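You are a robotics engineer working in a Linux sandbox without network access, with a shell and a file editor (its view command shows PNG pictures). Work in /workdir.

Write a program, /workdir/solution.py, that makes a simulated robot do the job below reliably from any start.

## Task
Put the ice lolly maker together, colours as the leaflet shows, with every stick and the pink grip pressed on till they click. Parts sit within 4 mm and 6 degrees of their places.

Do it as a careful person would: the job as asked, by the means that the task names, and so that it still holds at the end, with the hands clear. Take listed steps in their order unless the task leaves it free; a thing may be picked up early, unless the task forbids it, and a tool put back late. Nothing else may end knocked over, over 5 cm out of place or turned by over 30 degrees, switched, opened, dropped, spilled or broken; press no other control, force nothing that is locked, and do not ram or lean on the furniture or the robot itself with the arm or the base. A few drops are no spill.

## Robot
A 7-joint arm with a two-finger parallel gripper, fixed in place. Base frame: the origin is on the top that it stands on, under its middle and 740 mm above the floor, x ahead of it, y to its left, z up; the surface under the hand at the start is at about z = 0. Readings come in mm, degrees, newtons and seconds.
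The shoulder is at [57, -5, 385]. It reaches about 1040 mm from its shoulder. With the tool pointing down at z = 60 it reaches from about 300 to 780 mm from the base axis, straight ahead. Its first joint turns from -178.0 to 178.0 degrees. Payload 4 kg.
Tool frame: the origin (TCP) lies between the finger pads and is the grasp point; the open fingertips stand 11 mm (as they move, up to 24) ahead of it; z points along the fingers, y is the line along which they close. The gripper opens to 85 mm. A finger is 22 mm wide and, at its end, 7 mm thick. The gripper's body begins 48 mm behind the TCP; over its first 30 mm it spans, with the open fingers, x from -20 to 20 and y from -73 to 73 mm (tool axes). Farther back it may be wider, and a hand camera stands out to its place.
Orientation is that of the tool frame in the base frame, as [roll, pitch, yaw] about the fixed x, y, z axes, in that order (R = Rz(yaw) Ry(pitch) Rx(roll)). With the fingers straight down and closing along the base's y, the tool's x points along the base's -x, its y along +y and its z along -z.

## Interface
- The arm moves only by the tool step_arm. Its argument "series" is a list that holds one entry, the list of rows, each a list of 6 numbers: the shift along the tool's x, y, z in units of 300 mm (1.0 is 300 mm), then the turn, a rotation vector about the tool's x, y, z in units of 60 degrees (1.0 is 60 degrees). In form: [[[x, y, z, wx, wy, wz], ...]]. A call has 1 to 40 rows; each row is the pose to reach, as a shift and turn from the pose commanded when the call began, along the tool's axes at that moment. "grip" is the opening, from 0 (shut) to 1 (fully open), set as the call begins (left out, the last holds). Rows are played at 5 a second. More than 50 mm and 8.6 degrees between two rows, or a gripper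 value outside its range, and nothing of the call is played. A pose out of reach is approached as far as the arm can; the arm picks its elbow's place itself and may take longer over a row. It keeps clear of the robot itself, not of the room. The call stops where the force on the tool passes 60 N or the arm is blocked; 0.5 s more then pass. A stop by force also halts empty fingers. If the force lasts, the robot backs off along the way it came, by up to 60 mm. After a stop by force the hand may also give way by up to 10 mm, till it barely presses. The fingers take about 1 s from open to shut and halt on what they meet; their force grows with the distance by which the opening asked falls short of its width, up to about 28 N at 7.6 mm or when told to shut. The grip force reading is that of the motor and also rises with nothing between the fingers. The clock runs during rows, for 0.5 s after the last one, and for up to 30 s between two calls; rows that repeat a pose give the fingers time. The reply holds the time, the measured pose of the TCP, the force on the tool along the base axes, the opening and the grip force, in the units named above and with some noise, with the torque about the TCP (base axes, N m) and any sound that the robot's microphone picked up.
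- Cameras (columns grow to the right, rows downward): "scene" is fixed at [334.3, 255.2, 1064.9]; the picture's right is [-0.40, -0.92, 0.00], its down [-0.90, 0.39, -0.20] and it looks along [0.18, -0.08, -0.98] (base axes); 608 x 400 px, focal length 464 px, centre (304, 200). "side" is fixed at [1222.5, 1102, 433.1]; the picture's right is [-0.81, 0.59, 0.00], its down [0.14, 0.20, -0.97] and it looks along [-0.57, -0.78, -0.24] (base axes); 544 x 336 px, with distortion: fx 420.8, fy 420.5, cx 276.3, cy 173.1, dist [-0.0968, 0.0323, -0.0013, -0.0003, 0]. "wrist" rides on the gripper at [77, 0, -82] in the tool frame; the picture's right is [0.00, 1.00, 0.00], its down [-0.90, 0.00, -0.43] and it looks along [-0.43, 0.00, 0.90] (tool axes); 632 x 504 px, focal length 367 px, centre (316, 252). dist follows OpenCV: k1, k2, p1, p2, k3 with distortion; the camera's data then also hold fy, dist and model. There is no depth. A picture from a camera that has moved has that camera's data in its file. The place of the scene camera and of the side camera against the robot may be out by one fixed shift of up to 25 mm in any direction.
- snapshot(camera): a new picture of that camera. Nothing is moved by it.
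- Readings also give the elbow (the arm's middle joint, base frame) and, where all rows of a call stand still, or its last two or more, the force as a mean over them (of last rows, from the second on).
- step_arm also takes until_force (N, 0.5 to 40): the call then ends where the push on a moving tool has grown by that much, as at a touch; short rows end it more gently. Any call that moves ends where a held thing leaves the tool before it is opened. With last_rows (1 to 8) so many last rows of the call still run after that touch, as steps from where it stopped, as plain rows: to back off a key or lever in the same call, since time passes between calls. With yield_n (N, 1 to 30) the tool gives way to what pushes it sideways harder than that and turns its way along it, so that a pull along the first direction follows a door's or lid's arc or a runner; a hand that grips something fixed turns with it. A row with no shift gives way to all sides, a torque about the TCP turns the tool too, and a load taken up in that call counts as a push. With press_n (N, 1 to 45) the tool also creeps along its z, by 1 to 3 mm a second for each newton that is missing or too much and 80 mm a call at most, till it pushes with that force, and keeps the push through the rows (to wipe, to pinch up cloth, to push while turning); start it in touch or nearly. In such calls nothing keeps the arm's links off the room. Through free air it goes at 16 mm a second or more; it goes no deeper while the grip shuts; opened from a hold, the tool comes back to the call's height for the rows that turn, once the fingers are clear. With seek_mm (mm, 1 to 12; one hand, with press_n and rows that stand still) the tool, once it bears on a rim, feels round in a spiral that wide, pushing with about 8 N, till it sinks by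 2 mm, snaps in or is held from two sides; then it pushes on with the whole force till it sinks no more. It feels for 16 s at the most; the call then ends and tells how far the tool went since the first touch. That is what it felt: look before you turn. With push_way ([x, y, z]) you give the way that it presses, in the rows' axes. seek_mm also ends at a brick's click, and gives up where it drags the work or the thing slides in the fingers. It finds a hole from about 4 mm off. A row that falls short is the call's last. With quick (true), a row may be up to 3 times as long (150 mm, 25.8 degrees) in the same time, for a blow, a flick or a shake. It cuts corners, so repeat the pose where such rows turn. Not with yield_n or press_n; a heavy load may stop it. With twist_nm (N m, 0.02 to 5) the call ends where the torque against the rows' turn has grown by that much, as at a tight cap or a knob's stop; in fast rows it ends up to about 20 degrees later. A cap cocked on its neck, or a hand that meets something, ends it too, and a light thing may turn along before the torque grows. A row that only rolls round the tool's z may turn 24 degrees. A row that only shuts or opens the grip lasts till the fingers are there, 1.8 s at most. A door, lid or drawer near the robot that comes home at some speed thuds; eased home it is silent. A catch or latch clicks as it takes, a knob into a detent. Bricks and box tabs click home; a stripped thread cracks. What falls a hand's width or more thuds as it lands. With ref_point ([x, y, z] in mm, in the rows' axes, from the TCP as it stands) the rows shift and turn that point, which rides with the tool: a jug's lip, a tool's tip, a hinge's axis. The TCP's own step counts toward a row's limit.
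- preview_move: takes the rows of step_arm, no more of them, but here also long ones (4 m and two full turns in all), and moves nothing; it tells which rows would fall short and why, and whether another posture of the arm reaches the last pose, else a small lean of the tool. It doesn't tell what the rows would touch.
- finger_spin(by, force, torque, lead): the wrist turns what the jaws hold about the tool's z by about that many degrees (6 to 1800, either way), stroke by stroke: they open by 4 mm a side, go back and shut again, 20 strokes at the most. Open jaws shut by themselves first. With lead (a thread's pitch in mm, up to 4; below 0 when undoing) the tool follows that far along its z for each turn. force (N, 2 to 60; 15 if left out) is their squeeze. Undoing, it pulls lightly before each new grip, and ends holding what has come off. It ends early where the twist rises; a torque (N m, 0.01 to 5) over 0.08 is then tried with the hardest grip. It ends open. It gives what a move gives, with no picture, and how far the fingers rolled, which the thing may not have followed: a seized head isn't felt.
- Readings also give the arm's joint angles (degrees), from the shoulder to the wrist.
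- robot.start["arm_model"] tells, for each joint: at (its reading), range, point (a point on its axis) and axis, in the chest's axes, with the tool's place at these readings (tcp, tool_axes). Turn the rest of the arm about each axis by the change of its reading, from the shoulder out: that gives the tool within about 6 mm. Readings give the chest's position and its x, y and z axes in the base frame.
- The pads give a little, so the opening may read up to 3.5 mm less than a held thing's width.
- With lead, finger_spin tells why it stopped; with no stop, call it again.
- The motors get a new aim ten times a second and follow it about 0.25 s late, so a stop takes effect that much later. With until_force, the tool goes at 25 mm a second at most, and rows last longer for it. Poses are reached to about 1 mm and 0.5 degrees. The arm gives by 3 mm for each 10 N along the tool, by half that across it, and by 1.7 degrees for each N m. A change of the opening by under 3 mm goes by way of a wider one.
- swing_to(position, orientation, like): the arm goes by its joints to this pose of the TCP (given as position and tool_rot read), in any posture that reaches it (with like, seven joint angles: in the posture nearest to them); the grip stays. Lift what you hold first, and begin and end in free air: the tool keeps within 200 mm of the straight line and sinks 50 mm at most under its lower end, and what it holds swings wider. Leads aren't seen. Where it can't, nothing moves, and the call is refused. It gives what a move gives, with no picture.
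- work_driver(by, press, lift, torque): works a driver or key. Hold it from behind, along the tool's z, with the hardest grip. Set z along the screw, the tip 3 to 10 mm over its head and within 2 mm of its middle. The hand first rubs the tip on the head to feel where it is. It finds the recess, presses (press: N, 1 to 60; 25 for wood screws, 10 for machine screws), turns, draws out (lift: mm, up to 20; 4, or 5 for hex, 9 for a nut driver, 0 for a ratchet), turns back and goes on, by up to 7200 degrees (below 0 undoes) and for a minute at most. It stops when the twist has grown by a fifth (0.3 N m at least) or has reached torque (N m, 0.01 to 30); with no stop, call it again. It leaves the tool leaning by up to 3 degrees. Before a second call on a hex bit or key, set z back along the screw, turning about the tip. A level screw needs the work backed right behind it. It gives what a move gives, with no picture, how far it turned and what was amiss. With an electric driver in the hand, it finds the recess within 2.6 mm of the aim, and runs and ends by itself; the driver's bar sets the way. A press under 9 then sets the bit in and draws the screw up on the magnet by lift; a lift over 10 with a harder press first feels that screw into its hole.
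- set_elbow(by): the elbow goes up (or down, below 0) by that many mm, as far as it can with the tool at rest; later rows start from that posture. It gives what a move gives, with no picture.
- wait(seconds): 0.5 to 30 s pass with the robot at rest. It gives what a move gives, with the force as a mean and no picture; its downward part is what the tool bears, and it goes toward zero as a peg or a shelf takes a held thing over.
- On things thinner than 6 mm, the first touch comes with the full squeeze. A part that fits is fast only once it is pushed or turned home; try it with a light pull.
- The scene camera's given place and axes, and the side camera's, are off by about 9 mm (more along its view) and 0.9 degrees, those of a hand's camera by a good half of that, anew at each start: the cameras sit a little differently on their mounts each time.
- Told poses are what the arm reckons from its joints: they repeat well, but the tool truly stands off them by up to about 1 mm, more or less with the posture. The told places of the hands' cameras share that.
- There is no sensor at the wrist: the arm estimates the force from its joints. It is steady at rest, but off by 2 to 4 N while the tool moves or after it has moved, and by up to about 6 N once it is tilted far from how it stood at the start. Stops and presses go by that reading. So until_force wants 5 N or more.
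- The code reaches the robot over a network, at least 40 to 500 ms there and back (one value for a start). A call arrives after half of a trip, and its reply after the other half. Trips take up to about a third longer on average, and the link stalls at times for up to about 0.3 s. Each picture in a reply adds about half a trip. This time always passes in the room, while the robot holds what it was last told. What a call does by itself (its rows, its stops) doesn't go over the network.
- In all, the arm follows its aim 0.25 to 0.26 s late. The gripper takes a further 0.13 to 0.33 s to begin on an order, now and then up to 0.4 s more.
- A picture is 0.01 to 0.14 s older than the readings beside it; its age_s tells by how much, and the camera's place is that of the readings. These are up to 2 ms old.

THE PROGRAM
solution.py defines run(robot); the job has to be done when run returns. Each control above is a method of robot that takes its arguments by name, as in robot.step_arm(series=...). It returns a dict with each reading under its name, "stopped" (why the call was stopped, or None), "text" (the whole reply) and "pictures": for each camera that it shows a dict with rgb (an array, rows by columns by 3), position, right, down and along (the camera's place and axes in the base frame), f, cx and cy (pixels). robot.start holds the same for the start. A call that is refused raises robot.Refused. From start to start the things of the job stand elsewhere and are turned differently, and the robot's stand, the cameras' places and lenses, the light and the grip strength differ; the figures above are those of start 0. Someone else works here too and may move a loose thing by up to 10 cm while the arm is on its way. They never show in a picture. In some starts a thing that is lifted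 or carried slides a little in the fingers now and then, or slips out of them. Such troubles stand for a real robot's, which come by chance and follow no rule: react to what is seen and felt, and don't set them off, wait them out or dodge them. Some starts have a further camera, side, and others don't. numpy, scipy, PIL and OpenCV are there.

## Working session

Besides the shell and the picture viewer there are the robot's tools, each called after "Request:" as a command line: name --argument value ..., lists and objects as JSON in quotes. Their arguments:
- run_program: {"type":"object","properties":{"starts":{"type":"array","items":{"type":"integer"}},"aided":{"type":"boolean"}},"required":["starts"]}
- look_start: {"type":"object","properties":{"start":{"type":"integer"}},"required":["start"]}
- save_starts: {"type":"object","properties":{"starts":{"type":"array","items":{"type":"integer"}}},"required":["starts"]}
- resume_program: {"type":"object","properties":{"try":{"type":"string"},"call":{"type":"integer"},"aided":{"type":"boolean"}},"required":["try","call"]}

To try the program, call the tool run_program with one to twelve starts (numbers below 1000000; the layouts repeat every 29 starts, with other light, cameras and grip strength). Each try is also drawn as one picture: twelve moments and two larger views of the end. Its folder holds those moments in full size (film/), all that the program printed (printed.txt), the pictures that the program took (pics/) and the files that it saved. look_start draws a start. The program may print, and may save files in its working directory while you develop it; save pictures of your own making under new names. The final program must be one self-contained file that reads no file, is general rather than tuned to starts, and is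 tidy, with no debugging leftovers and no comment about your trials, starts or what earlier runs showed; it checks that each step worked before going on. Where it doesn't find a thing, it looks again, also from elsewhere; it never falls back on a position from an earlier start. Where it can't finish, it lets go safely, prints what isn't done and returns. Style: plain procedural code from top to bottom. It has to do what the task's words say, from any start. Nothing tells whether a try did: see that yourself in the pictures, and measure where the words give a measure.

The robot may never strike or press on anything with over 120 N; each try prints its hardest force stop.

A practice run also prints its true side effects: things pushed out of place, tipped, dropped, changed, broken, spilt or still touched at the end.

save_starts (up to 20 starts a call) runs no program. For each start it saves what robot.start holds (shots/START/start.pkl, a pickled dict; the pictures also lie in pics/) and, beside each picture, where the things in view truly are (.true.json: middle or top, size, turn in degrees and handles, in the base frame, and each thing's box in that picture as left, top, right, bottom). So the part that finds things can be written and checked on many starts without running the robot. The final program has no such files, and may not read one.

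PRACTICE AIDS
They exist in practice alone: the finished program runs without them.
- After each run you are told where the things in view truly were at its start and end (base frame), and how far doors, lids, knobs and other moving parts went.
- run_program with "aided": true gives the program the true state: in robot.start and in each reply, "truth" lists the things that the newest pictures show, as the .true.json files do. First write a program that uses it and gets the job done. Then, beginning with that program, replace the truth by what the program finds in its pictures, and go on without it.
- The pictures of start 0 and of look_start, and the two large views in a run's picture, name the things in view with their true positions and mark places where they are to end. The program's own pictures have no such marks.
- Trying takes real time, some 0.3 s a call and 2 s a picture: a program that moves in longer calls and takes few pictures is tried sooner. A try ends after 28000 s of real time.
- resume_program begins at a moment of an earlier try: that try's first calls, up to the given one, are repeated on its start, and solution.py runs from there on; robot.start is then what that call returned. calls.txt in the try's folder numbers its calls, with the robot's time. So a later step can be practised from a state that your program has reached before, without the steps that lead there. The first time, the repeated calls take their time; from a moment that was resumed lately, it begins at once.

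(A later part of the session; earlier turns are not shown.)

```bash
cd /workdir; cat src/p3_motion.py src/p4_look.py
```

```text
# ---------------------------------------------------------------- the arm

SHOULDER = np.array([60.0, 0.0, 385.0])
UPPER_ARM, FOREARM, HAND = 420.8, 314.3, 309.5
JOINT_LOW = np.array([-175, -126, -175, 2, -175, -117, -175])
JOINT_HIGH = np.array([175, 126, 175, 145, 175, 117, 175])
JOINT_COMFORT = np.array([20, 15, 20, 8, 20, 15, 25])
SWIVELS = np.radians(np.arange(-80, 81, 20))
POINT_DOWN = about("x", 180)


def hand_pose(position, heading, lean=0):
    """The hand pointing down, its camera toward the heading and the fingers leaning that way."""
    return shifted(about("z", heading) @ about("y", np.negative(lean)) @ POINT_DOWN, position)


def ball_joint(turns):
    """Both sets of z-y-z angles of rotation matrices, with the last axis reversed as the arm has it."""
    first = np.arctan2(turns[..., 1, 2], turns[..., 0, 2])
    last = -np.arctan2(turns[..., 2, 1], -turns[..., 2, 0])
    bend = np.arccos(np.clip(turns[..., 2, 2], -1, 1))
    return np.stack([first, bend, last], -1), np.stack([first + np.pi, -bend, last + np.pi], -1)


def postures(poses):
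    """Joint angles for each pose, each swivel of the elbow and each of four branches; NaN beyond reach."""
    wrist = (poses[:, :3, 3] - HAND * poses[:, :3, 2] - SHOULDER)[:, None]
    span = norm(wrist, axis=-1, keepdims=True)
    out = wrist / span
    above = unit(UP - out[..., 2:] * out)
    side = np.cos(SWIVELS)[:, None] * above + np.sin(SWIVELS)[:, None] * np.cross(out, above)
    rise = np.arccos(np.clip((UPPER_ARM ** 2 + span ** 2 - FOREARM ** 2) / (2 * UPPER_ARM * span), -1, 1))
    upper = np.cos(rise) * out + np.sin(rise) * side
    fore = unit(wrist - UPPER_ARM * upper)
    hinge = np.cross(side, out)
    elbow = np.arccos(np.clip((upper * fore).sum(-1, keepdims=True), -1, 1))
    elbow[np.broadcast_to(span > UPPER_ARM + FOREARM - 4, elbow.shape)] = np.nan
    upper_axes = np.stack([np.cross(hinge, upper), hinge, upper], -1)
    fore_axes = np.stack([np.cross(hinge, fore), hinge, fore], -2)
    hand_axes = fore_axes @ (poses[:, None, :3, :3] * [-1, -1, 1])
    angles = np.stack([np.concatenate([shoulder, elbow, hand * [-1, 1, 1]], -1)
                       for shoulder in ball_joint(upper_axes) for hand in ball_joint(hand_axes)], 2)
    return (np.degrees(angles) + 180) % 360 - 180


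def strain(joints):
    """A cost for joints near their ends; infinite past them."""
    room = np.minimum(joints - JOINT_LOW, JOINT_HIGH - joints)
    cost = 6 * np.square(np.maximum(1 - room / JOINT_COMFORT, 0)).sum(-1)
    return np.where((room > JOINT_COMFORT / 5).all(-1), cost, np.inf)


def choose_postures(paths, start=None):
    """For each path of poses, the joints along it in the easiest posture, and that posture's cost."""
    count, length = paths.shape[:2]
    every = postures(paths.reshape(-1, 4, 4)).reshape(count, length, len(SWIVELS), 4, 7)
    every = np.nan_to_num(every, nan=1e3)
    chain, jump = [every[:, 0]], 0
    for index in range(1, length):
        steps = abs(every[:, index, :, None] - chain[-1][:, :, :, None]).max(-1)
        chain.append(np.take_along_axis(every[:, index], steps.argmin(-1)[..., None], 2))
        jump = np.maximum(jump, steps.min(-1))
    chain = np.stack(chain, 3)
    cost = strain(chain).max(-1) + np.where(jump > 45, np.inf, np.maximum(jump - 20, 0) / 5)
    cost = cost + 1.5 * np.square(SWIVELS)[:, None] + abs(chain[..., 0, 2]) / 120
    if start is not None:
        cost = cost + abs(chain[..., 0, :] - start).max(-1) / 120
    best = cost.reshape(count, -1).argmin(1)
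    pick = np.arange(count), best // 4, best % 4
    return chain[pick], cost[pick]


def arm_chain(joints):
    """The places of the elbow and the wrist, and the tool's pose."""
    q = np.moveaxis(joints, -1, 0)
    upper = shifted(about("z", q[0]) @ about("y", q[1]), SHOULDER) @ frame((0, -11.75, 0)) @ about("z", -q[2])
    elbow = upper @ frame((0, 12.8, UPPER_ARM)) @ about("y", q[3])
    wrist = elbow @ about("z", -q[4]) @ frame((0, 0, FOREARM)) @ about("y", q[5])
    return elbow[..., :3, 3], wrist[..., :3, 3], wrist @ about("z", 180 - q[6]) @ frame((0, 0, HAND))


# ---------------------------------------------------------------- moving

class Trouble(Exception):
    """A step didn't go as planned."""


def obstacles(cell, without=()):
    """The boxes of everything that is known, but for the things named."""
    boxes = list(ROBOT_FOOT)
    if "board" in cell:
        boxes += placed(cell["board"], BOARD + BENCH) + placed(cell["leaflet"], LEAFLET)
    else:
        boxes.append(block((-2000, 2000), (-2000, 2000), (-200, 0)))
    for name, pose in cell["poses"].items():
        if name not in without:
            boxes += placed(pose, shape_of(name)["boxes"])
    return boxes


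def note(cell, reply, aim):
    """Keeps the readings of a reply and the pose that the arm is now told to hold."""
    tool = frame(reply["position"])
    tool[:3, :3] = Rotation.from_euler("xyz", reply["tool_rot"], degrees=True).as_matrix()
    short = reply["stopped"] or "out of reach" in reply["text"]
    cell.update(tool=tool, aim=tool if short or aim is None else aim, joints=np.array(reply["joint angles"]),
                opening=reply["opening"], force=np.array(reply.get("mean force", reply["wrist_force"])))
    cell["clicked"] |= any(line.startswith("heard") and ("snap" in line or "click" in line)
                           for line in reply["text"].splitlines())
    return not short


def move(cell, pose, step=45, rest=1, **options):
    """Moves the tool in a straight line; tells whether it got there without a stop."""
    change = twist(inv(cell["aim"]) @ pose)
    count = int(np.clip(np.ceil(max(norm(change[:3]) / step, norm(change[3:]) / 8)), 1, 40 - rest))
    shares = np.r_[np.arange(1, count + 1) / count, np.ones(rest)]
    rows = np.outer(shares, change / [300, 300, 300, 60, 60, 60])
    return note(cell, cell["robot"].step_arm(series=[rows.tolist()], **options), pose)


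def set_fingers(cell, opening):
    move(cell, cell["aim"], rest=0, grip=float(np.clip(opening / FULL_OPENING, 0, 1)))


def hand_and_load(cell):
    """The balls of the hand and of what it holds, in the tool frame."""
    balls = hand_balls(min(cell["opening"], FULL_OPENING))
    if cell["held"]:
        name, pose = cell["held"]
        skin = apply(pose, shape_of(name)["skin"])
        balls = np.vstack([balls, np.c_[skin, np.full(len(skin), 8 if kind_of(name) == "deck" else 3)]])
    return balls


def between(first, last, step):
    return np.linspace(first, last, 2 + int(abs(last - first).max() / step))


def swing_room(cell, first, last, boxes):
    """The least clearance of the hand, its load and the arm as the joints turn evenly."""
    elbow, wrist, tool = arm_chain(between(first, last, 2.5))
    balls = hand_and_load(cell)
    links = np.linspace(elbow, wrist, 5, axis=1)
    return min(clearance(apply(tool, balls[:, :3]), balls[:, 3], boxes).min(),
               clearance(links, 55, boxes[len(ROBOT_FOOT) - 1:]).min())


def swing(cell, pose, joints, splits=3):
    """Goes to the pose by the joints, in two halves where the robot refuses the whole."""
    orientation = Rotation.from_matrix(pose[:3, :3]).as_euler("xyz", degrees=True)
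    try:
        reply = cell["robot"].swing_to(position=pose[:3, 3].tolist(), orientation=orientation.tolist(),
                                       like=joints.tolist())
    except cell["robot"].Refused as refusal:
        if not splits:
            raise Trouble(f"the arm finds no way: {refusal}") from None
        middle = (cell["joints"] + joints) / 2
        swing(cell, arm_chain(middle)[2], middle, splits - 1)
        swing(cell, pose, joints, splits - 1)
        return
    if not note(cell, reply, pose) or norm(cell["tool"][:3, 3] - pose[:3, 3]) > 8:
        cell["aim"] = cell["tool"]
        raise Trouble(f"the arm stopped on its way: {reply['stopped']}")


def exits(cell, pose, joints, boxes):
    """Poses behind or above a pose that the hand can slide to, with their joints and how far off they count as."""
    found = [(pose, joints, 0)]
    balls = hand_and_load(cell)
    room = min(clearance(apply(pose, balls[:, :3]), balls[:, 3], boxes) - 1, 4)
    slanting = unit(spot(about("z", np.arange(0, 360, 60)), (1, 0, 1)))
    for way, extra in [(-pose[:3, 2], 0), (UP, 1), (unit(UP - pose[:3, 2]), 2)] + [(way, 30) for way in slanting]:
        last = joints
        for distance in (40, 80, 120, 160):
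            steps = np.array([shifted(pose, way * (distance - back)) for back in (30, 20, 10, 0)])
            options = np.nan_to_num(postures(steps[-1:]).reshape(-1, 7), nan=1e3)
            cost = abs(options - last).max(1) + strain(options)
            if cost.min() > 35 or clearance(apply(steps, balls[:, :3]), balls[:, 3], boxes).min() < room:
                break
            last = options[cost.argmin()]
            found.append((steps[-1], last, distance + extra))
    return found


def find_route(cell, pose, joints, boxes):
    """Where to slide out to, which postures to swing through, and where to slide in from."""
    def raised(q):
        return np.array([q[0] - 0.5 * q[2], 12, 0, 85, 0, 80, q[6]])

    starts, ends = exits(cell, cell["aim"], cell["joints"], boxes), exits(cell, pose, joints, boxes)
    rooms = {}

    def room(first, last):
        key = first.tobytes(), last.tobytes()
        if key not in rooms:
            rooms[key] = swing_room(cell, first, last, boxes)
        return rooms[key]

    for margin in (22, 10, 4):
        outs, ins = ([way for way in sorted(ways, key=lambda way: way[2]) if room(way[1], way[1]) > margin]
                     for ways in (starts, ends))
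        pairs = sorted(((a, b) for a in outs[:5] + outs[5::3] for b in ins[:5] + ins[5::3]),
                       key=lambda pair: pair[0][2] + pair[1][2])
        for lift_first, lift_last in ((0, 0), (1, 0), (0, 1), (1, 1)):
            vias = [raised(cell["joints"])] * lift_first + [raised(joints)] * lift_last
            for start, end in pairs:
                stops = [start[1]] + vias + [end[1]]
                if all(room(a, b) > margin for a, b in zip(stops, stops[1:])):
                    return start, vias, end
    raise Trouble("no clear way for the arm")


def travel(cell, pose, joints):
    """Takes the hand to a pose through free air."""
    start, vias, end = find_route(cell, pose, joints, obstacles(cell))
    if start[2] and not move(cell, start[0], rest=0):
        raise Trouble("the hand stopped as it rose")
    for via in vias:
        swing(cell, arm_chain(via)[2], via)
    swing(cell, end[0], end[1])
    if end[2] and not move(cell, pose, step=30):
        raise Trouble("the hand stopped as it came down")


# ---------------------------------------------------------------- looking round

def marks(patches, spacing):
    """Sample points of flat patches, each with a row of scores for the colour classes seen there."""
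    points, scores = [], []
    random = np.random.default_rng(0)
    for pose, x, y, fitting, clashing in patches:
        count = int(np.ceil((x[1] - x[0]) * (y[1] - y[0]) / spacing ** 2))
        points.append(apply(pose, np.c_[random.uniform(*x, count), random.uniform(*y, count), np.zeros(count)]))
        row = [(name in fitting) - (name in clashing) for name in LABELS]
        scores.append(np.tile(row, (count, 1)))
    return np.vstack(points), np.vstack(scores)


def board_marks(spacing):
    def level(z):
        return frame((0, 0, z))

    top = [((-415, 415), (-140, -110)), ((-125, 130), (25, 140)), ((305, 415), (-110, 140)), ((130, 305), (115, 140)),
           ((-135, -115), (-110, 20)), ((115, 135), (-110, 20))]
    round_it = [((-415, 415), (-175, -145)), ((-415, 415), (145, 165)), ((420, 450), (-140, 140)),
                ((-450, -420), (-140, 140))]
    return marks([(level(20), x, y, ["walnut"], NEUTRAL + ("oak",)) for x, y in top]
                 + [(level(0), x, y, ["oak"], ["walnut"]) for x, y in round_it]
                 + [(level(24), (-108, 108), (-115, 11), NEUTRAL + ("pale",), WOOD),
                    (level(50), (-250, -135), (-105, 125), NEUTRAL, WOOD),
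                    (level(80), (140, 295), (-88, 108), NEUTRAL, WOOD),
                    (level(24), (-405, -280), (-70, 110), ["pale"], NEUTRAL)], spacing)


def rack_marks():
    """Points just inside and just outside the racks' rims."""
    points, scores = [], []
    row = np.array([name in NEUTRAL for name in LABELS], float)
    for ring in SHAPES["racks"]["rims"]:
        for first, last in zip(ring, np.roll(ring, -1, 0)):
            line = np.linspace(first, last, 2 * int(norm(last - first) / 8) + 1)[1::2]
            for inward in (3, 8, -3, -8):
                points.append(line + inward * np.cross(UP, unit(last - first)))
                scores.append(np.tile(np.sign(inward) * row, (len(line), 1)))
    return np.vstack(points), np.vstack(scores)


def leaflet_marks():
    inside = [((-210, 210), (0, 25)), ((-210, -185), (25, 200)), ((185, 210), (25, 200))]
    outside = [((-235, -210), (0, 120)), ((210, 235), (0, 120)), ((-235, 235), (-25, 0))]
    return marks([(LEAFLET_FACE, x, y, NEUTRAL, WOOD) for x, y in inside]
                 + [(LEAFLET_FACE, x, y, WOOD, NEUTRAL) for x, y in outside], 11)


def best_match(views, samples, centre, xs, ys, headings):
    """The pose round the centre at which the samples fit the views best, and its mean score."""
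    points, scores = samples
    offsets = grid(xs, ys, [0]) @ centre[:3, :3].T
    best = -np.inf, centre
    for heading in headings:
        pose = centre @ about("z", heading)
        places = (apply(pose, points) + offsets[:, None]).astype(np.float32)
        total = sum(scores[np.arange(len(points)), labels_at(view, project(view, places)[0])].mean(1)
                    for view in views)
        if total.max() > best[0]:
            best = total.max(), shifted(pose, offsets[total.argmax()])
    return best[1], best[0]


def span(reach, step):
    return np.arange(-reach, reach + step / 2, step)


def white_balance(view, board):
    """The gains that make the stand white."""
    points = apply(board @ STAND_ON_BOARD, grid(span(80, 8), span(40, 8), [4]))
    pixels = project(view, points)[0]
    colours = np.stack([lookup(view["picture"]["rgb"][..., k], pixels) for k in range(3)], -1).astype(float)
    plain = (colours.min(1) > np.maximum(0.75 * colours.max(1), 40)) & (colours.max(1) < 250)
    if plain.sum() < 30:
        return np.ones(3)
    white = np.median(colours[plain] / colours[plain].mean(1, keepdims=True), 0)
    return np.array([0.985, 1.005, 1.01]) / white


def snapshot(cell):
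    """A view from the hand camera, with the fingers marked in it."""
    picture = cell["robot"].snapshot(camera="wrist")["pictures"]["wrist"]
    return hand_view(cell, picture, cell["opening"])


def hand_view(cell, picture, opening):
    view = make_view(picture, cell["gains"], cell["mount_error"])
    view.update(tool=view["told"] @ inv(cell["mount"]), opening=opening, poses=dict(cell["poses"]))
    cover_fingers(view, view["tool"], opening)
    return view


def scene_view(cell):
    picture = cell["robot"].snapshot(camera="scene")["pictures"]["scene"]
    return dict(make_view(picture, cell["scene_gains"], cell["scene_error"]), poses=dict(cell["poses"]))


def viewpoint(cell, point, distance, earlier=(), new_heading=False, things=None):
    """A pose and joints from which the hand camera sees the point well, and unlike the earlier views."""
    choices = grid(np.arange(0, 360, 15), (-20, -5, 10, 25, 40, 55), (distance, distance + 50, distance + 100))
    poses = hand_pose((0, 0, 0), choices[:, 0], choices[:, 1])
    cameras = poses @ cell["mount"]
    sight = cameras[:, :3, :3] @ unit(np.array([0, -0.14, 1]))
    poses = shifted(poses, point - sight * choices[:, 2:] - cameras[:, :3, 3])
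    joints, cost = choose_postures(poses[:, None], cell["joints"])
    cost += (choices[:, 2] - distance) / 40 + 6 * (1 + sight[:, 2])
    for view in earlier:
        angle = np.degrees(np.arccos(np.clip(sight @ unit(point - view["camera"][:3, 3]), -1, 1)))
        cost += np.maximum(35 - angle, 0) / 7
        if new_heading:
            cost += 2.5 * np.maximum(poses[:, :3, 1] @ view["tool"][:3, 1] + 0.3, 0)
    balls, boxes = hand_and_load(cell), obstacles(cell)
    cost[clearance(apply(poses, balls[:, :3]), balls[:, 3], boxes) < 32] = np.inf
    cost[poses[:, 2, 3] < cell["lowest_look"]] = np.inf
    if things is not None:
        blockers = obstacles(cell, things[0])
        for index in np.argsort(cost)[:60]:
            eye = (poses[index] @ cell["mount"])[:3, 3]
            cost[index] += 12 * hidden(things[1], eye, blockers).mean() - 12
    order = [index for index in np.argsort(cost)[:4] if np.isfinite(cost[index])]
    return [(poses[index], joints[index, 0]) for index in order]


def look(cell, point, distance, earlier=(), **options):
    """Goes to where the point can be seen and takes a picture."""
    for pose, joints in viewpoint(cell, point, distance, earlier, **options):
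        try:
            travel(cell, pose, joints)
        except Trouble:
            continue
        return snapshot(cell)
    raise Trouble("no place to look from")


def calibrate(cell, views, reaches):
    """Fits the board's pose and the hand camera's mounting error to the racks; gives the share of edges that fit."""
    spread = np.array([50, 50, 0.5, 0.02, 0.02, 10, 5, 5, 5, 0.6, 0.6, 0.6])
    neutral = [LABEL[name] for name in NEUTRAL]
    blockers = placed(cell["board"] @ STAND_ON_BOARD, SHAPES["stand"]["boxes"])
    for name, pose in cell["poses"].items():
        blockers += placed(pose, shape_of(name)["boxes"])
    for reach in reaches:
        rows, errors = [], []
        for view in views:
            view["camera"] = view["told"] @ cell["mount_error"]
            points, error, slopes = edge_errors(view, SHAPES["racks"], cell["board"], blockers, neutral, reach)
            rows.append(np.c_[twist_rows(points, slopes, cell["board"]), -twist_rows(points, slopes, view["camera"])])
            errors.append(error)
        rows, errors = np.vstack(rows), np.concatenate(errors)
        drift = np.r_[0, 0, cell["board"][2, 3], twist(inv(level_pose(cell["board"])) @ cell["board"])[3:5], 0,
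                      twist(cell["mount_error"])]
        step = robust_step(rows, errors, max(0.5, reach / 4), drift, spread)
        cell["board"] = cell["board"] @ frame(step[:3], step[3:6])
        cell["mount_error"] = cell["mount_error"] @ frame(step[6:9], step[9:])
    for view in views:
        view["camera"] = view["told"] @ cell["mount_error"]
    errors = np.concatenate([colour_border(view, *outline(view, SHAPES["racks"], cell["board"], blockers)[1:3],
                                           neutral, 1) for view in views])
    return np.isfinite(errors).sum() / max(len(errors), 100)


def place_board(cell, views):
    """Refines the board's pose, and matches it afresh where that doesn't fit."""
    if calibrate(cell, views, (10, 7, 5, 3)) < 0.55 or len(views) == 1:
        cell["mount_error"] = np.eye(4)
        for view in views:
            view["camera"] = view["told"]
        board = shifted(level_pose(cell["board"]), -cell["board"][2, 3] * UP)
        cell["board"], _ = best_match(views, rack_marks(), board, span(68, 4), span(68, 4), span(3, 1.5))
        calibrate(cell, views, (14, 10, 7, 5, 3))


def level_pose(pose):
    """The upright pose with the same position and heading."""
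    return frame(pose[:3, 3], (0, 0, np.degrees(np.arctan2(pose[1, 0], pose[0, 0]))))


def board_in_scene(picture):
    """The board's pose as the scene camera has it, how well it fits, and that camera's gains."""
    view = make_view(picture)
    middle = unproject(view, view["centre"][None], 0)[0]
    board, _ = best_match([view], board_marks(36), frame(middle), span(450, 22.5), span(450, 22.5), range(0, 360, 6))
    gains = white_balance(view, board)
    board, score = best_match([make_view(picture, gains)], board_marks(12), board, span(24, 4), span(24, 4), span(6, 1))
    return board, score, gains


def find_leaflet(cell, views):
    samples = leaflet_marks()
    rough, _ = best_match(views, samples, cell["board"] @ frame((-30, 290, 0)), span(220, 20), span(80, 10), span(20, 5))
    cell["leaflet"], _ = best_match(views, samples, rough, span(16, 4), span(10, 2.5), span(4, 1))


def survey(cell):
    """Finds the board, the stand and the leaflet, and calibrates the cameras on them; gives the views taken."""
    picture = cell["robot"].start["pictures"]["scene"]
    board, score, gains = board_in_scene(picture)
    for turn in (-40, 80):
        if score > 0.4:
            break
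        aside = np.array([cell["joints"][0] + turn, 0, 0, 95, 0, 80, cell["joints"][6]])
        travel(cell, arm_chain(aside)[2], aside)
        again = cell["robot"].snapshot(camera="scene")["pictures"]["scene"]
        board, score, gains, picture = max([(board, score, gains, picture), (*board_in_scene(again), again)],
                                           key=lambda found: found[1])
    if score < 0.2:
        raise Trouble("the drying board isn't in sight")
    cell.update(board=board, scene_gains=gains)
    find_leaflet(cell, [make_view(picture, gains)])
    cell["poses"]["white stand"] = board @ STAND_ON_BOARD

    first = look(cell, spot(board, (0, -20, 50)), 370)
    cell["board"], _ = best_match([first], board_marks(10), board, span(60, 4), span(60, 4), span(4, 1))
    cell["gains"] = white_balance(first, cell["board"])
    cell["poses"].clear()
    views = [hand_view(cell, first["picture"], first["opening"])]
    place_board(cell, views)
    cell["leaflet"] = cell["board"] @ inv(board) @ cell["leaflet"]
    for x, y, fresh in ((-250, 10, True), (-220, 10, False), (0, 50, False), (250, 10, True), (310, 0, False)):
        point = spot(cell["board"], (x, y, 50))
        views.append(look(cell, point, 310, views[:1] if x == 0 else views[-1:], new_heading=not fresh))
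        place_board(cell, views)
    if calibrate(cell, views, (4, 3, 2, 2, 2)) < 0.45:
        raise Trouble("the hand camera's pictures don't fit the racks")
    cell["scene_error"] = inv(told_camera(picture)) @ cell["board"] @ inv(board) @ told_camera(picture)
    cell["overview"] = views + [make_view(picture, gains, cell["scene_error"])]
    find_leaflet(cell, cell["overview"])
    cell["poses"]["white stand"] = fit_pose(views, "white stand", cell["board"] @ STAND_ON_BOARD, [], (2, 2, 2),
                                            (1, 1, 0.1, 0.03, 0.03, 0.5))
    cell["lowest_look"] = 0
    return views


def new_cell(robot):
    """All that the program knows; the rest is added as it is seen."""
    cell = dict(robot=robot, poses={}, views={}, last_seen={}, tried=[], fast=set(), held=None, clicked=False,
                lowest_look=215, gains=np.ones(3), mount_error=np.eye(4))
    note(cell, robot.start, None)
    cell["mount"] = inv(cell["tool"]) @ told_camera(robot.start["pictures"]["wrist"])
    return cell
```

```bash
cd /workdir; cat src/p4b_find.py src/p5_plan.py
```

```text
# ---------------------------------------------------------------- recognising parts

def attitudes(name):
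    """Orientations that cover the ways in which a part may stand or lie."""
    if kind_of(name) == "deck":
        return about("z", np.arange(0, 180, 5))
    found = [about("z", np.arange(0, 180, 12))]
    for lean in (25, 50, 70, 88, 103, 118, 135, 158, 180):
        headings = np.linspace(0, 360, 1 + int(24 * np.sin(np.radians(lean))), endpoint=False)
        found += [about("z", headings) @ about("x", lean) @ about("z", roll) for roll in range(0, 180, 30)]
    return np.concatenate(found)


def rack_slots(cell, name):
    if kind_of(name) == "stick":
        return [cell["board"] @ frame((*hole, 80)) for hole in STICK_HOLES + STICK_RACK]
    if kind_of(name) == "mould":
        return [cell["board"] @ frame((*hole, BOARD_TOP), (0, 0, 90)) for hole in MOULD_HOLES + MOULD_RACK]
    return []


def slots(cell, name):
    """The poses that a part has in its rack and in the lolly maker."""
    base, seat = seat_of(name)
    return rack_slots(cell, name) + ([cell["poses"][base] @ seat] if base in cell["poses"] else [])


def furniture_depths(cell, view):
    """The depth of the fixed things at every fourth pixel."""
    if "depths" not in view:
        rows, columns = (np.arange(0, size + 2, 4) for size in view["labels"].shape)
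        rays = rays_of(view, grid(rows, columns)[:, ::-1])
        view["depths"] = first_hit(view["camera"][:3, 3], rays, obstacles(cell, STEPS)).reshape(len(rows), -1)
    return view["depths"]


def evidence(cell, views, name, points, blur):
    """How much the views speak for each point lying within the part; blur is in mm."""
    worth = np.zeros(len(LABELS), np.float32)
    worth[[LABEL[colour] for colour in WOOD + NEUTRAL]] = -1.5
    worth[LABEL["other"]] = -0.5
    worth[LABEL[colour_of(name)]] = 1
    total = np.zeros(len(points), np.float32)
    for view in views:
        pixels, depth = project(view, points)
        sigma = np.clip(blur * view["focal"] / np.median(depth), 0.5, 30)
        in_sight = (depth > 20) & (depth < lookup(furniture_depths(cell, view), pixels / 4) + 3)
        total += in_sight * lookup(cv2.GaussianBlur(worth[view["labels"]], (0, 0), sigma), pixels)
    return total


def spaced(points, scores, distance, count):
    """The indices of the best points that keep this distance from each other."""
    picks, scores = [], np.array(scores, float)
    while len(picks) < count and np.isfinite(scores).any():
        picks.append(int(scores.argmax()))
        scores[norm(points - points[picks[-1]], axis=1) < distance] = -np.inf
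    return picks


def sightings(cell, views, name, count=7):
    """The places where the views show most of a part's colour, the likeliest first."""
    points = [np.zeros((0, 3))]
    for view in views:
        pixels = 4 * np.argwhere(view["labels"][::4, ::4] == LABEL[colour_of(name)])[:, ::-1]
        pixels = pixels[::1 + len(pixels) // 1500]
        points += [unproject(view, pixels, z) for z in range(8, 140, 8)]
    points = np.vstack(points)
    local = apply(inv(cell["board"]), points)
    on_bench = (abs(local[:, 0]) < 800) & (local[:, 1] > BENCH_Y[0]) & (local[:, 1] < BENCH_Y[1] + 90)
    points = points[on_bench]
    points = points[clearance(points[:, None], 0, obstacles(cell, STEPS), 5) > 2]
    if not len(points):
        return points
    size = np.ptp(shape_of(name)["skin"], axis=0).max()
    scores = evidence(cell, views, name, points, size / 20) - points[:, 2] / 1000
    return points[spaced(points, np.where(scores > 0, scores, -np.inf), size / 2, count)]


def guesses(cell, views, name, place, count=5):
    """The poses near a place in which the part's surface keeps best within its colour in all views."""
    shape = shape_of(name)
    skin = shape["skin"] - shape["core"]
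    radius = norm(skin, axis=1).max()
    voxel, half = radius / 18, 36
    points = place + grid(*[np.arange(-half, half + 1)] * 3) * voxel
    volume = evidence(cell, views, name, points, 2.5)
    likely = np.flatnonzero(volume > -0.5)
    volume[likely[clearance(points[likely, None], 0, obstacles(cell, STEPS), 1) < -voxel / 2]] = -2
    strides = np.array([(2 * half + 1) ** 2, 2 * half + 1, 1])

    def indices(offsets):
        return np.rint(offsets / voxel).astype(np.int32) @ strides

    def rate(poses):
        offsets = np.clip(apply(poses, skin) - place, -half * voxel, half * voxel)
        return volume[len(volume) // 2 + indices(offsets)].mean(-1)

    cores = grid(*[span(16, 2)] * 3) * voxel
    cores = cores[np.argsort(norm(cores, axis=1) / radius - volume[len(volume) // 2 + indices(cores)])[:300]]
    turns = attitudes(name)
    scores = volume[len(volume) // 2 + indices(cores)[:, None, None] + indices(apply(turns, skin))].mean(-1)
    poses = shifted(turns, place + cores[scores.argmax(0)])
    poses = poses[spaced(feature(poses), scores.max(0), 0.45 * radius, 4 * count)]
    random = np.random.default_rng(0)
    for size in (1, 0.7, 0.5, 0.35, 0.25):
        nudges = random.normal(size=(120, 6)) * size * np.repeat([voxel * 1.3, 3 if radius > 100 else 9], 3)
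        nudges[0] = 0
        trials = poses[:, None] @ frame(nudges[:, :3], nudges[:, 3:])
        poses = trials[np.arange(len(poses)), rate(trials).argmax(1)]
    return poses[spaced(feature(poses), rate(poses), 0.3 * radius, count)] @ frame(np.negative(shape["core"]))


def feature(poses):
    """Coordinates in which like poses lie close together, also if they are half a turn apart."""
    across = (poses[:, :3, 0, None] * poses[:, None, :3, 0]).reshape(-1, 9)
    return np.c_[poses[:, :3, 3], 50 * poses[:, :3, 2], 30 * across]


def floor_under(cell, point):
    x, y, _ = spot(inv(cell["board"]), point)
    return cell["board"][2, 3] + (BOARD_TOP if abs(x) < BOARD[0][1][0] and abs(y) < BOARD[0][1][1] else 0)


def lengths_of(views, name, pose, blockers):
    return np.array([agreement(view, name, pose, blockers) for view in views])


def in_slots(cell, views, name):
    """Fitted poses in the slots that show the part's colour, each with the trust that it deserves."""
    poses, skin = np.array(slots(cell, name)).reshape(-1, 4, 4), shape_of(name)["skin"]
    tops = apply(poses, skin[skin[:, 2] >= np.median(skin[:, 2])])
    for pose, top in zip(poses, tops):
        if evidence(cell, views, name, top, 0).mean() > 0.3:
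            yield fit_pose(views, name, pose, obstacles(cell, STEPS), (4, 3, 2), (1.5, 1.5, 0.7, 1, 1, 2)), 1.2


def near_place(cell, views, name, place):
    """Fitted poses near a place, each with the trust that it deserves."""
    shape, blockers, reaches = shape_of(name), obstacles(cell, STEPS), (11, 9, 7, 6, 5, 4, 3)
    for guess in guesses(cell, views, name, place):
        pose = fit_pose(views, name, guess, blockers, reaches)
        resting = -5 < clearance(apply(pose, shape["skin"]), 0, obstacles(cell, [name])) < 7
        yield pose, (1.0 if kind_of(name) == "stick" else 0.9) * (1.0 if resting else 0.6)
        if kind_of(name) != "stick":
            upright = level_pose(pose @ frame(shape["core"])) @ frame(np.negative(shape["core"]))
            upright[2, 3] = floor_under(cell, upright[:3, 3])
            yield fit_pose(views, name, upright, blockers, reaches, (20, 20, 0.7, 0.3, 0.3, 25)), 1.1


def recognise(cell, views, name, loose=True):
    """The pose that the views bear out best, or None."""
    for view in views:
        furniture_depths(cell, view)
    views = [without_twin(view, name) for view in views]
    blockers = obstacles(cell, STEPS)
    searches = [in_slots(cell, views, name)]
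    if loose:
        searches += [near_place(cell, views, name, place) for place in sightings(cell, views, name)]
    best = (70 if loose else 200), None
    for search in searches:
        for pose, trust in search:
            good, bad = lengths_of(views, name, pose, blockers).sum(0)
            if trust * good - 1.5 * bad > best[0] and good > 2 * bad:
                best = trust * good - 1.5 * bad, pose
        if best[0] > 280:
            break
    return best[1]


# ---------------------------------------------------------------- choosing grasps

# The ways to hold a part: the height and the turn of a frame midway between two faces (its y across them), their
# distance, their half sizes along its x and z, the points aimed at on them, the greatest lean of the hand, and a cost.
# With those that cost less than 1, the part can also be put in its seat.
HOLDS = {
    "deck": [(15, (0, 0, 90), 40, (8, 10), [(0, -1)], 48, 0), (15, (0, 0, 0), 22.2, (17, 10), [(0, -1)], 48, 0)],
    "mould": [(74, (0, 0, 0), 27.7, (14, 6), [(0, 0)], 128, 0), (74, (0, 0, 90), 50.1, (5, 6), [(0, 0)], 128, 0.5),
              (45, (0, 0, 90), 41.5, (4, 15), [(0, 0)], 128, 2), (45, (0, 0, 0), 22.7, (10, 15), [(0, 0)], 128, 2)],
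    "stick": [(22, (0, 0, 0), 12, (7, 16), [(0, -7), (0, -1), (0, 5)], 128, 0),
              (22, (0, 0, 90), 24.3, (1, 16), [(0, -7), (0, -1), (0, 5)], 128, 0.3),
              (2, (0, 0, 90), 52, (6, 2), [(0, 0)], 128, 1),
              (-28, (0, 0, 90), 12.4, (0.5, 20), [(0, 6), (0, -12)], 144, 2),
              (-28, (0, 0, 0), 2, (6, 20), [(0, 6), (0, -12)], 144, 4),
              (-1, (90, 0, 0), 10, (18, 10), grid((-23, -12, 12, 23), (-9, 0, 9)), 176, 2)],
    "grip": [(21, (0, 0, 0), 22, (17, 19), [(0, 3), (0, 11)], 128, 0), (48, (0, 0, 0), 18.2, (30, 4), [(0, 0)], 128, 0.5),
             (48, (0, 0, 90), 72, (4, 4), [(0, 0)], 128, 0.9), (19, (0, 0, 90), 40, (8, 17), [(0, -5)], 128, 2)],
}
RESTS = {"deck": [(0, 0, 0)], "mould": [(0, 0, 0), (86.6, 0, 0), (0, 84.1, 0)],
         "stick": [(102.5, 0, 0), (0, 110.5, 0)], "grip": [(0, 0, 0), (90, 0, 0)]}
ENTRY = {"deck": 62, "mould": 78, "stick": 66, "grip": 36}
STANDOFF, RELEASE_GAP = 70, 8
GRASPS = {}


def chosen(table, index):
    return {key: column[index] for key, column in table.items()}


def joined(tables):
    return {key: np.concatenate([table[key] for table in tables]) for key in tables[0]}


def thinned(grasps, count):
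    """The cheapest grasps that differ clearly from each other."""
    hands = grasps["hand"]
    return chosen(grasps, spaced(np.c_[70 * hands[:, :3, 1], 70 * hands[:, :3, 2], hands[:, :3, 3] / 2],
                                 -grasps["cost"], 8, count))


def hand_room(grasps, pose, gap, offsets, boxes):
    """The least clearance of each grasp's hand, opened by the gap, along offsets from the part's pose."""
    rooms = np.zeros(len(grasps["width"]))
    offsets = np.broadcast_to(offsets, (len(rooms),) + np.shape(offsets)[-2:])
    for width in np.unique(grasps["width"]):
        same = grasps["width"] == width
        balls = hand_balls(min(width + gap, FULL_OPENING))
        points = apply(pose @ grasps["hand"][same], balls[:, :3])[:, None] + offsets[same][:, :, None]
        rooms[same] = clearance(points, balls[:, 3], boxes, 10).min(1)
    return rooms


def grasps_of(name):
    """All the grasps in which the pads cover enough of a part and the hand keeps clear of it.

    hand is the tool's pose in the part's frame as the fingers close, and firm is that pose once they have closed.
    """
    if kind_of(name) not in GRASPS:
        found = []
        for height, turn, width, (half_x, half_z), aims, most, cost in HOLDS[kind_of(name)]:
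            heading, lean, aim, depth = grid((0, 180), span(most, 8), range(len(aims)), (-2, 0.5, 3, 6, 10, 14)).T
            hands = hand_pose(np.insert(aims, 1, 0, axis=1)[aim.astype(int)], heading, lean)
            hands = hands @ frame(np.outer(depth - fingertip(width), UP))
            face = grid(np.linspace(-half_x, half_x, 13), [0], np.linspace(-half_z, half_z, 21))
            x, _, z = np.moveaxis(apply(inv(hands), face), -1, 0)
            covered = (abs(x) < PAD_WIDTH / 2) & (z < fingertip(width)) & (z > fingertip(width) - PAD_LENGTH)
            weights = covered / np.maximum(covered.sum(1, keepdims=True), 1)
            extent = np.sqrt(np.maximum(weights @ np.square(face).sum(1) - np.square(weights @ face).sum(1), 0))
            overlap = np.where(covered, np.minimum(fingertip(width) - z, PAD_WIDTH / 2 - abs(x)), 0).max(1)
            costs = cost + 6 * np.square(np.maximum(1 - extent / 7, 0)) + 1.5 * np.maximum(5 - overlap, 0)
            costs += 3 * np.maximum(1 - covered.mean(1) / 0.6, 0)
            if cost < 1:
                costs += np.square(lean / 70) + abs(weights @ face[:, 0]) / 4
            hands = frame((0, 0, height), turn) @ hands
            grasps = dict(hand=hands, firm=hands, width=np.full(len(hands), float(width)), cost=costs,
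                          seats=np.full(len(hands), cost < 1))
            clear = hand_room(grasps, np.eye(4), 3, [[0, 0, 0]], shape_of(name)["boxes"]) > 1.2
            found.append(chosen(grasps, clear & (extent > 2.5) & (overlap > 2)))
        GRASPS[kind_of(name)] = joined(found)
    return GRASPS[kind_of(name)]


def askew(grasps):
    """The grasps with the hand turned a little, so that the part turns as the fingers close on it."""
    pivot = frame((0, 0, 18))
    return joined([dict(grasps, hand=grasps["hand"] @ pivot @ about(axis, angle) @ inv(pivot),
                        cost=grasps["cost"] + abs(angle) / 7)
                   for axis, size in (("x", 12), ("x", 26), ("z", 20)) for angle in (-size, size)])


def others(cell, name):
    """The boxes of all but this part, the board's plank and the bench top."""
    return [box for box in obstacles(cell, [name]) if box[1] is not BOARD[0][1] and box[1] is not BENCH[0][1]]


def path_cost(cell, name, grasps, pose, gap, offsets, margin):
    """A cost for how near each grasp's hand comes to other things along the offsets; infinite if too near."""
    offsets = np.broadcast_to(offsets, (len(grasps["width"]),) + np.shape(offsets)[-2:])
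    floors = placed(cell["board"], [BOARD[0], BENCH[0]])
    cost = np.zeros(len(offsets))
    for steps in (slice(0, 1), slice(1, None)):
        for boxes, least, ample in ((floors, 1.5, 3), (others(cell, name), margin, 9)):
            open_ = np.flatnonzero(np.isfinite(cost))
            if len(open_) and offsets[:, steps].size:
                room = hand_room(chosen(grasps, open_), pose, gap, offsets[open_, steps], boxes)
                near = np.where(room < least, np.inf, 4 * np.square(np.maximum(1 - room / ample, 0)))
                cost[open_] = np.maximum(cost[open_], near)
    return cost


def arm_cost(cell, paths, cost):
    """Adds the cost of the easiest posture along each path of hand poses; also gives the joints."""
    joints, cost = np.zeros(paths.shape[:2] + (7,)), cost.copy()
    open_ = np.flatnonzero(np.isfinite(cost))
    if len(open_):
        joints[open_], extra = choose_postures(paths[open_])
        elbow, wrist, _ = arm_chain(joints[open_])
        links = np.linspace(elbow, wrist, 5, axis=2)
        room = clearance(links, 55, obstacles(cell)[len(ROBOT_FOOT) - 1:]).min(1)
        cost[open_] += np.where(room > 10, extra, np.inf) + np.power((180 - tilt(paths[open_, -1])) / 70, 3)
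    return cost, joints


def ways_out(cell, name, pose):
    """Paths of offsets along which a part can be taken from where it lies, the simplest first."""
    if tilt(pose) < 8:
        return [np.outer(np.linspace(0, ENTRY[kind_of(name)] + 10, 7), UP)]
    skin, boxes = apply(pose, shape_of(name)["skin"]), obstacles(cell, [name])
    least = min(clearance(skin, 0, boxes), 1.5) - 1
    slides = [spot(about("z", angle), (length, 0, 0)) + 4 * UP
              for length in (12, 28, 48, 75) for angle in range(0, 360, 30)]
    found = []
    for slide in [0 * UP] + slides:
        path = np.vstack([np.linspace(0 * UP, slide, 16), np.linspace(slide, slide + 70 * UP, 16)[1:]])
        if clearance(skin + path[:, None], 0, boxes).min() > least:
            found.append(path[::5])
    return found[:6]


def taking(cell, name, pose, grasps, margin):
    """The ways to take a part from this pose, coming in along the fingers or from above: a table with costs."""
    shut = grasps["cost"] + path_cost(cell, name, grasps, pose, 0, [[0, 0, 0]], margin)
    grasps = chosen(dict(grasps, cost=shut), np.repeat(np.flatnonzero(np.isfinite(shut)), 2))
    hands, count = pose @ grasps["hand"], len(grasps["cost"])
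    way_in = -STANDOFF * hands[:, :3, 2]
    way_in[1::2] = STANDOFF * UP
    offsets = way_in[:, None] * np.array([0, 0.11, 0.26, 0.43, 0.7, 1])[:, None]
    entering, gaps, own = np.full(count, np.inf), np.zeros(count), placed(pose, shape_of(name)["boxes"])
    for gap, extra in ((18, 0), (9, 1.5)):
        open_ = np.flatnonzero(entering > extra)
        open_ = open_[hand_room(chosen(grasps, open_), pose, gap, offsets[open_], own) > 1]
        cost = extra + path_cost(cell, name, chosen(grasps, open_), pose, gap, offsets[open_], margin)
        better = cost < entering[open_]
        entering[open_[better]], gaps[open_[better]] = cost[better], gap
    leaving, way_out = np.full(count, np.inf), np.zeros((count, 7, 3))
    for rank, path in enumerate(ways_out(cell, name, pose)):
        open_ = np.flatnonzero(np.isfinite(entering) & (leaving > 1 + rank))
        cost = rank + path_cost(cell, name, chosen(grasps, open_), pose, 0, path[1:], margin) / 2
        better = cost < leaving[open_]
        leaving[open_[better]], way_out[open_[better]] = cost[better], path
    paths = shifted(np.repeat(hands[:, None], 4, 1), np.stack([way_in, 0 * way_in, way_out[:, 3], way_out[:, 6]], 1))
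    sight = unit(spot(inv(paths[:, 0] @ cell["mount"]), spot(pose, shape_of(name)["core"])))
    cost = grasps["cost"] + entering + leaving + np.where(sight[:, 2] < 0.87, 2.5, 0) + 0.5 * (np.arange(count) % 2)
    for tried in cell["tried"]:
        cost += 3 * (norm(hands[:, :3, 3] - tried[:3, 3], axis=1) < 25) * (abs(hands - tried)[:, :3, :3].max((1, 2)) < 0.3)
    cost, joints = arm_cost(cell, paths, cost)
    return chosen(dict(grasps, cost=cost, gap=gaps, way_in=way_in, way_out=way_out, joints=joints[:, 0]),
                  np.isfinite(cost))


def putting(cell, name, goal, grasps, margin):
    """For each grasp, the best way to bring the part down onto the goal or its twin: a table with costs."""
    grasps, count = dict(grasps, hand=grasps["firm"]), len(grasps["width"])
    plans = dict(cost=np.full(count, np.inf), goal=np.zeros((count, 4, 4)), joints=np.zeros((count, 7)))
    offsets = np.outer(np.linspace(0, ENTRY[kind_of(name)], 5), UP)
    for twin in (goal, goal @ about("z", 180)):
        paths = shifted(np.repeat((twin @ grasps["hand"])[:, None], 2, 1), offsets[[-1, 0]])
        cost, joints = arm_cost(cell, paths, path_cost(cell, name, grasps, twin, RELEASE_GAP, offsets, margin))
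        better = cost < plans["cost"]
        plans["cost"][better], plans["goal"][better], plans["joints"][better] = cost[better], twin, joints[better, 0]
    return plans


def place_of(cell, name):
    base, seat = seat_of(name)
    return cell["poses"][base] @ seat


def fit_for_seat(cell, name, margin):
    """The grasps with which a part can be put in its place, with that cost added."""
    grasps = chosen(grasps_of(name), grasps_of(name)["seats"])
    goal = shifted(place_of(cell, name), (2 if kind_of(name) == "mould" else 0) * UP)
    cost = grasps["cost"] + putting(cell, name, goal, grasps, margin)["cost"]
    return chosen(dict(grasps, cost=cost), np.isfinite(cost))


def best_of(plans):
    """The cheapest row of a table, or None."""
    return chosen(plans, plans["cost"].argmin()) if np.isfinite(plans["cost"]).any() else None


# ---------------------------------------------------------------- setting parts down on the way

def free_places(cell, name, count=2):
    """Level places within easy reach that show bare wood and have room all round."""
    size = np.ptp(shape_of(name)["skin"], axis=0).max() / 2
    local = grid(np.arange(*BENCH_X, 25), np.arange(BENCH_Y[0] + size + 25, BENCH_Y[1], 25), [0])
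    points = apply(cell["board"], local)
    points[:, 2] = [floor_under(cell, point) for point in points]
    ring = spot(about("z", np.arange(0, 360, 30)), (1, 0, 0))
    round_it = points[:, None] + np.vstack([ring * size / 2, ring * (size + 20)])
    wood = np.zeros(round_it.shape[:2], bool)
    for view in cell["overview"]:
        pixels, depth = project(view, round_it)
        wood |= np.isin(labels_at(view, pixels), [LABEL[colour] for colour in WOOD]) & (depth > 50)
    edge = abs((abs(local[:, :2]) - BOARD[0][1][:2]).max(1))
    room = clearance(points[:, None] + 30 * UP, 0, others(cell, name), 200) - size
    reach = norm(points[:, :2] - SHOULDER[:2], axis=1)
    cost = abs(reach - 520) / 60 + np.maximum(130 - room, 0) / 25 + np.maximum(size + 90 - edge, 0) / 40
    cost += norm(points - cell["poses"]["white stand"][:3, 3], axis=1) / 500
    cost[(wood.mean(1) < 0.95) | (edge < size + 12) | (room < 25)] = np.inf
    return points[spaced(points, -cost, 150, count)]


def stages(cell, name):
    """Groups of like poses in which a part can be set down: in free holes of its rack, and on the bench."""
    taken = [pose[:3, 3] for other, pose in cell["poses"].items() if other != name]
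    groups = [[slot] for slot in rack_slots(cell, name) if norm(taken - slot[:3, 3], axis=1).min() > 45]
    shape, places = shape_of(name), free_places(cell, name)
    for turn in RESTS[kind_of(name)] if len(places) else []:
        rest = frame(turn=turn) @ frame(np.negative(shape["core"]))
        rest[2, 3] -= apply(rest, np.vstack(shape["solids"] + shape["rims"]) * [1, 1, bool(shape["solids"])])[:, 2].min()
        groups.append([shifted(about("z", heading) @ rest, place) for place in places for heading in range(0, 360, 30)])
    return groups


def good_stages(cell, name, onward, margin):
    """The stages from which one of the onward grasps can take the part, each with the cost of that."""
    found = []
    for group in stages(cell, name):
        cost = onward["cost"] + path_cost(cell, name, onward, group[0], 9, [[0, 0, 0]], margin)
        grasps = thinned(dict(onward, cost=cost), 16)
        rated = [(taking(cell, name, pose, grasps, margin)["cost"].min(initial=np.inf), pose) for pose in group]
        found += sorted(rated, key=lambda stage: stage[0])[:10]
    return [stage for stage in found if np.isfinite(stage[0])]


def staging(cell, name, grasps, options, margin):
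    """For each grasp, the best way to set the part down on one of the stages: a table with costs."""
    tables = []
    for cost, pose in options:
        plans = putting(cell, name, shifted(pose, 2 * UP), grasps, margin)
        tables.append(dict(plans, cost=plans["cost"] + cost))
    count = len(grasps["cost"])
    return chosen(joined(tables), count * np.argmin([table["cost"] for table in tables], 0) + np.arange(count))


def plan_staging(cell, name, options, margin):
    """The best way to take a part from where it lies to one of the stages, or None."""
    best = None
    for grasps in (grasps_of(name), askew(grasps_of(name))) if options else ():
        takes = thinned(taking(cell, name, cell["poses"][name], grasps, margin), 60)
        plan = best_of(dict(takes, cost=takes["cost"] + staging(cell, name, takes, options, margin)["cost"]))
        if plan and (not best or plan["cost"] < best["cost"]):
            best = dict(plan, stages=options)
        if best and best["cost"] < 9 + min(cost for cost, _ in options):
            break
    return best
```

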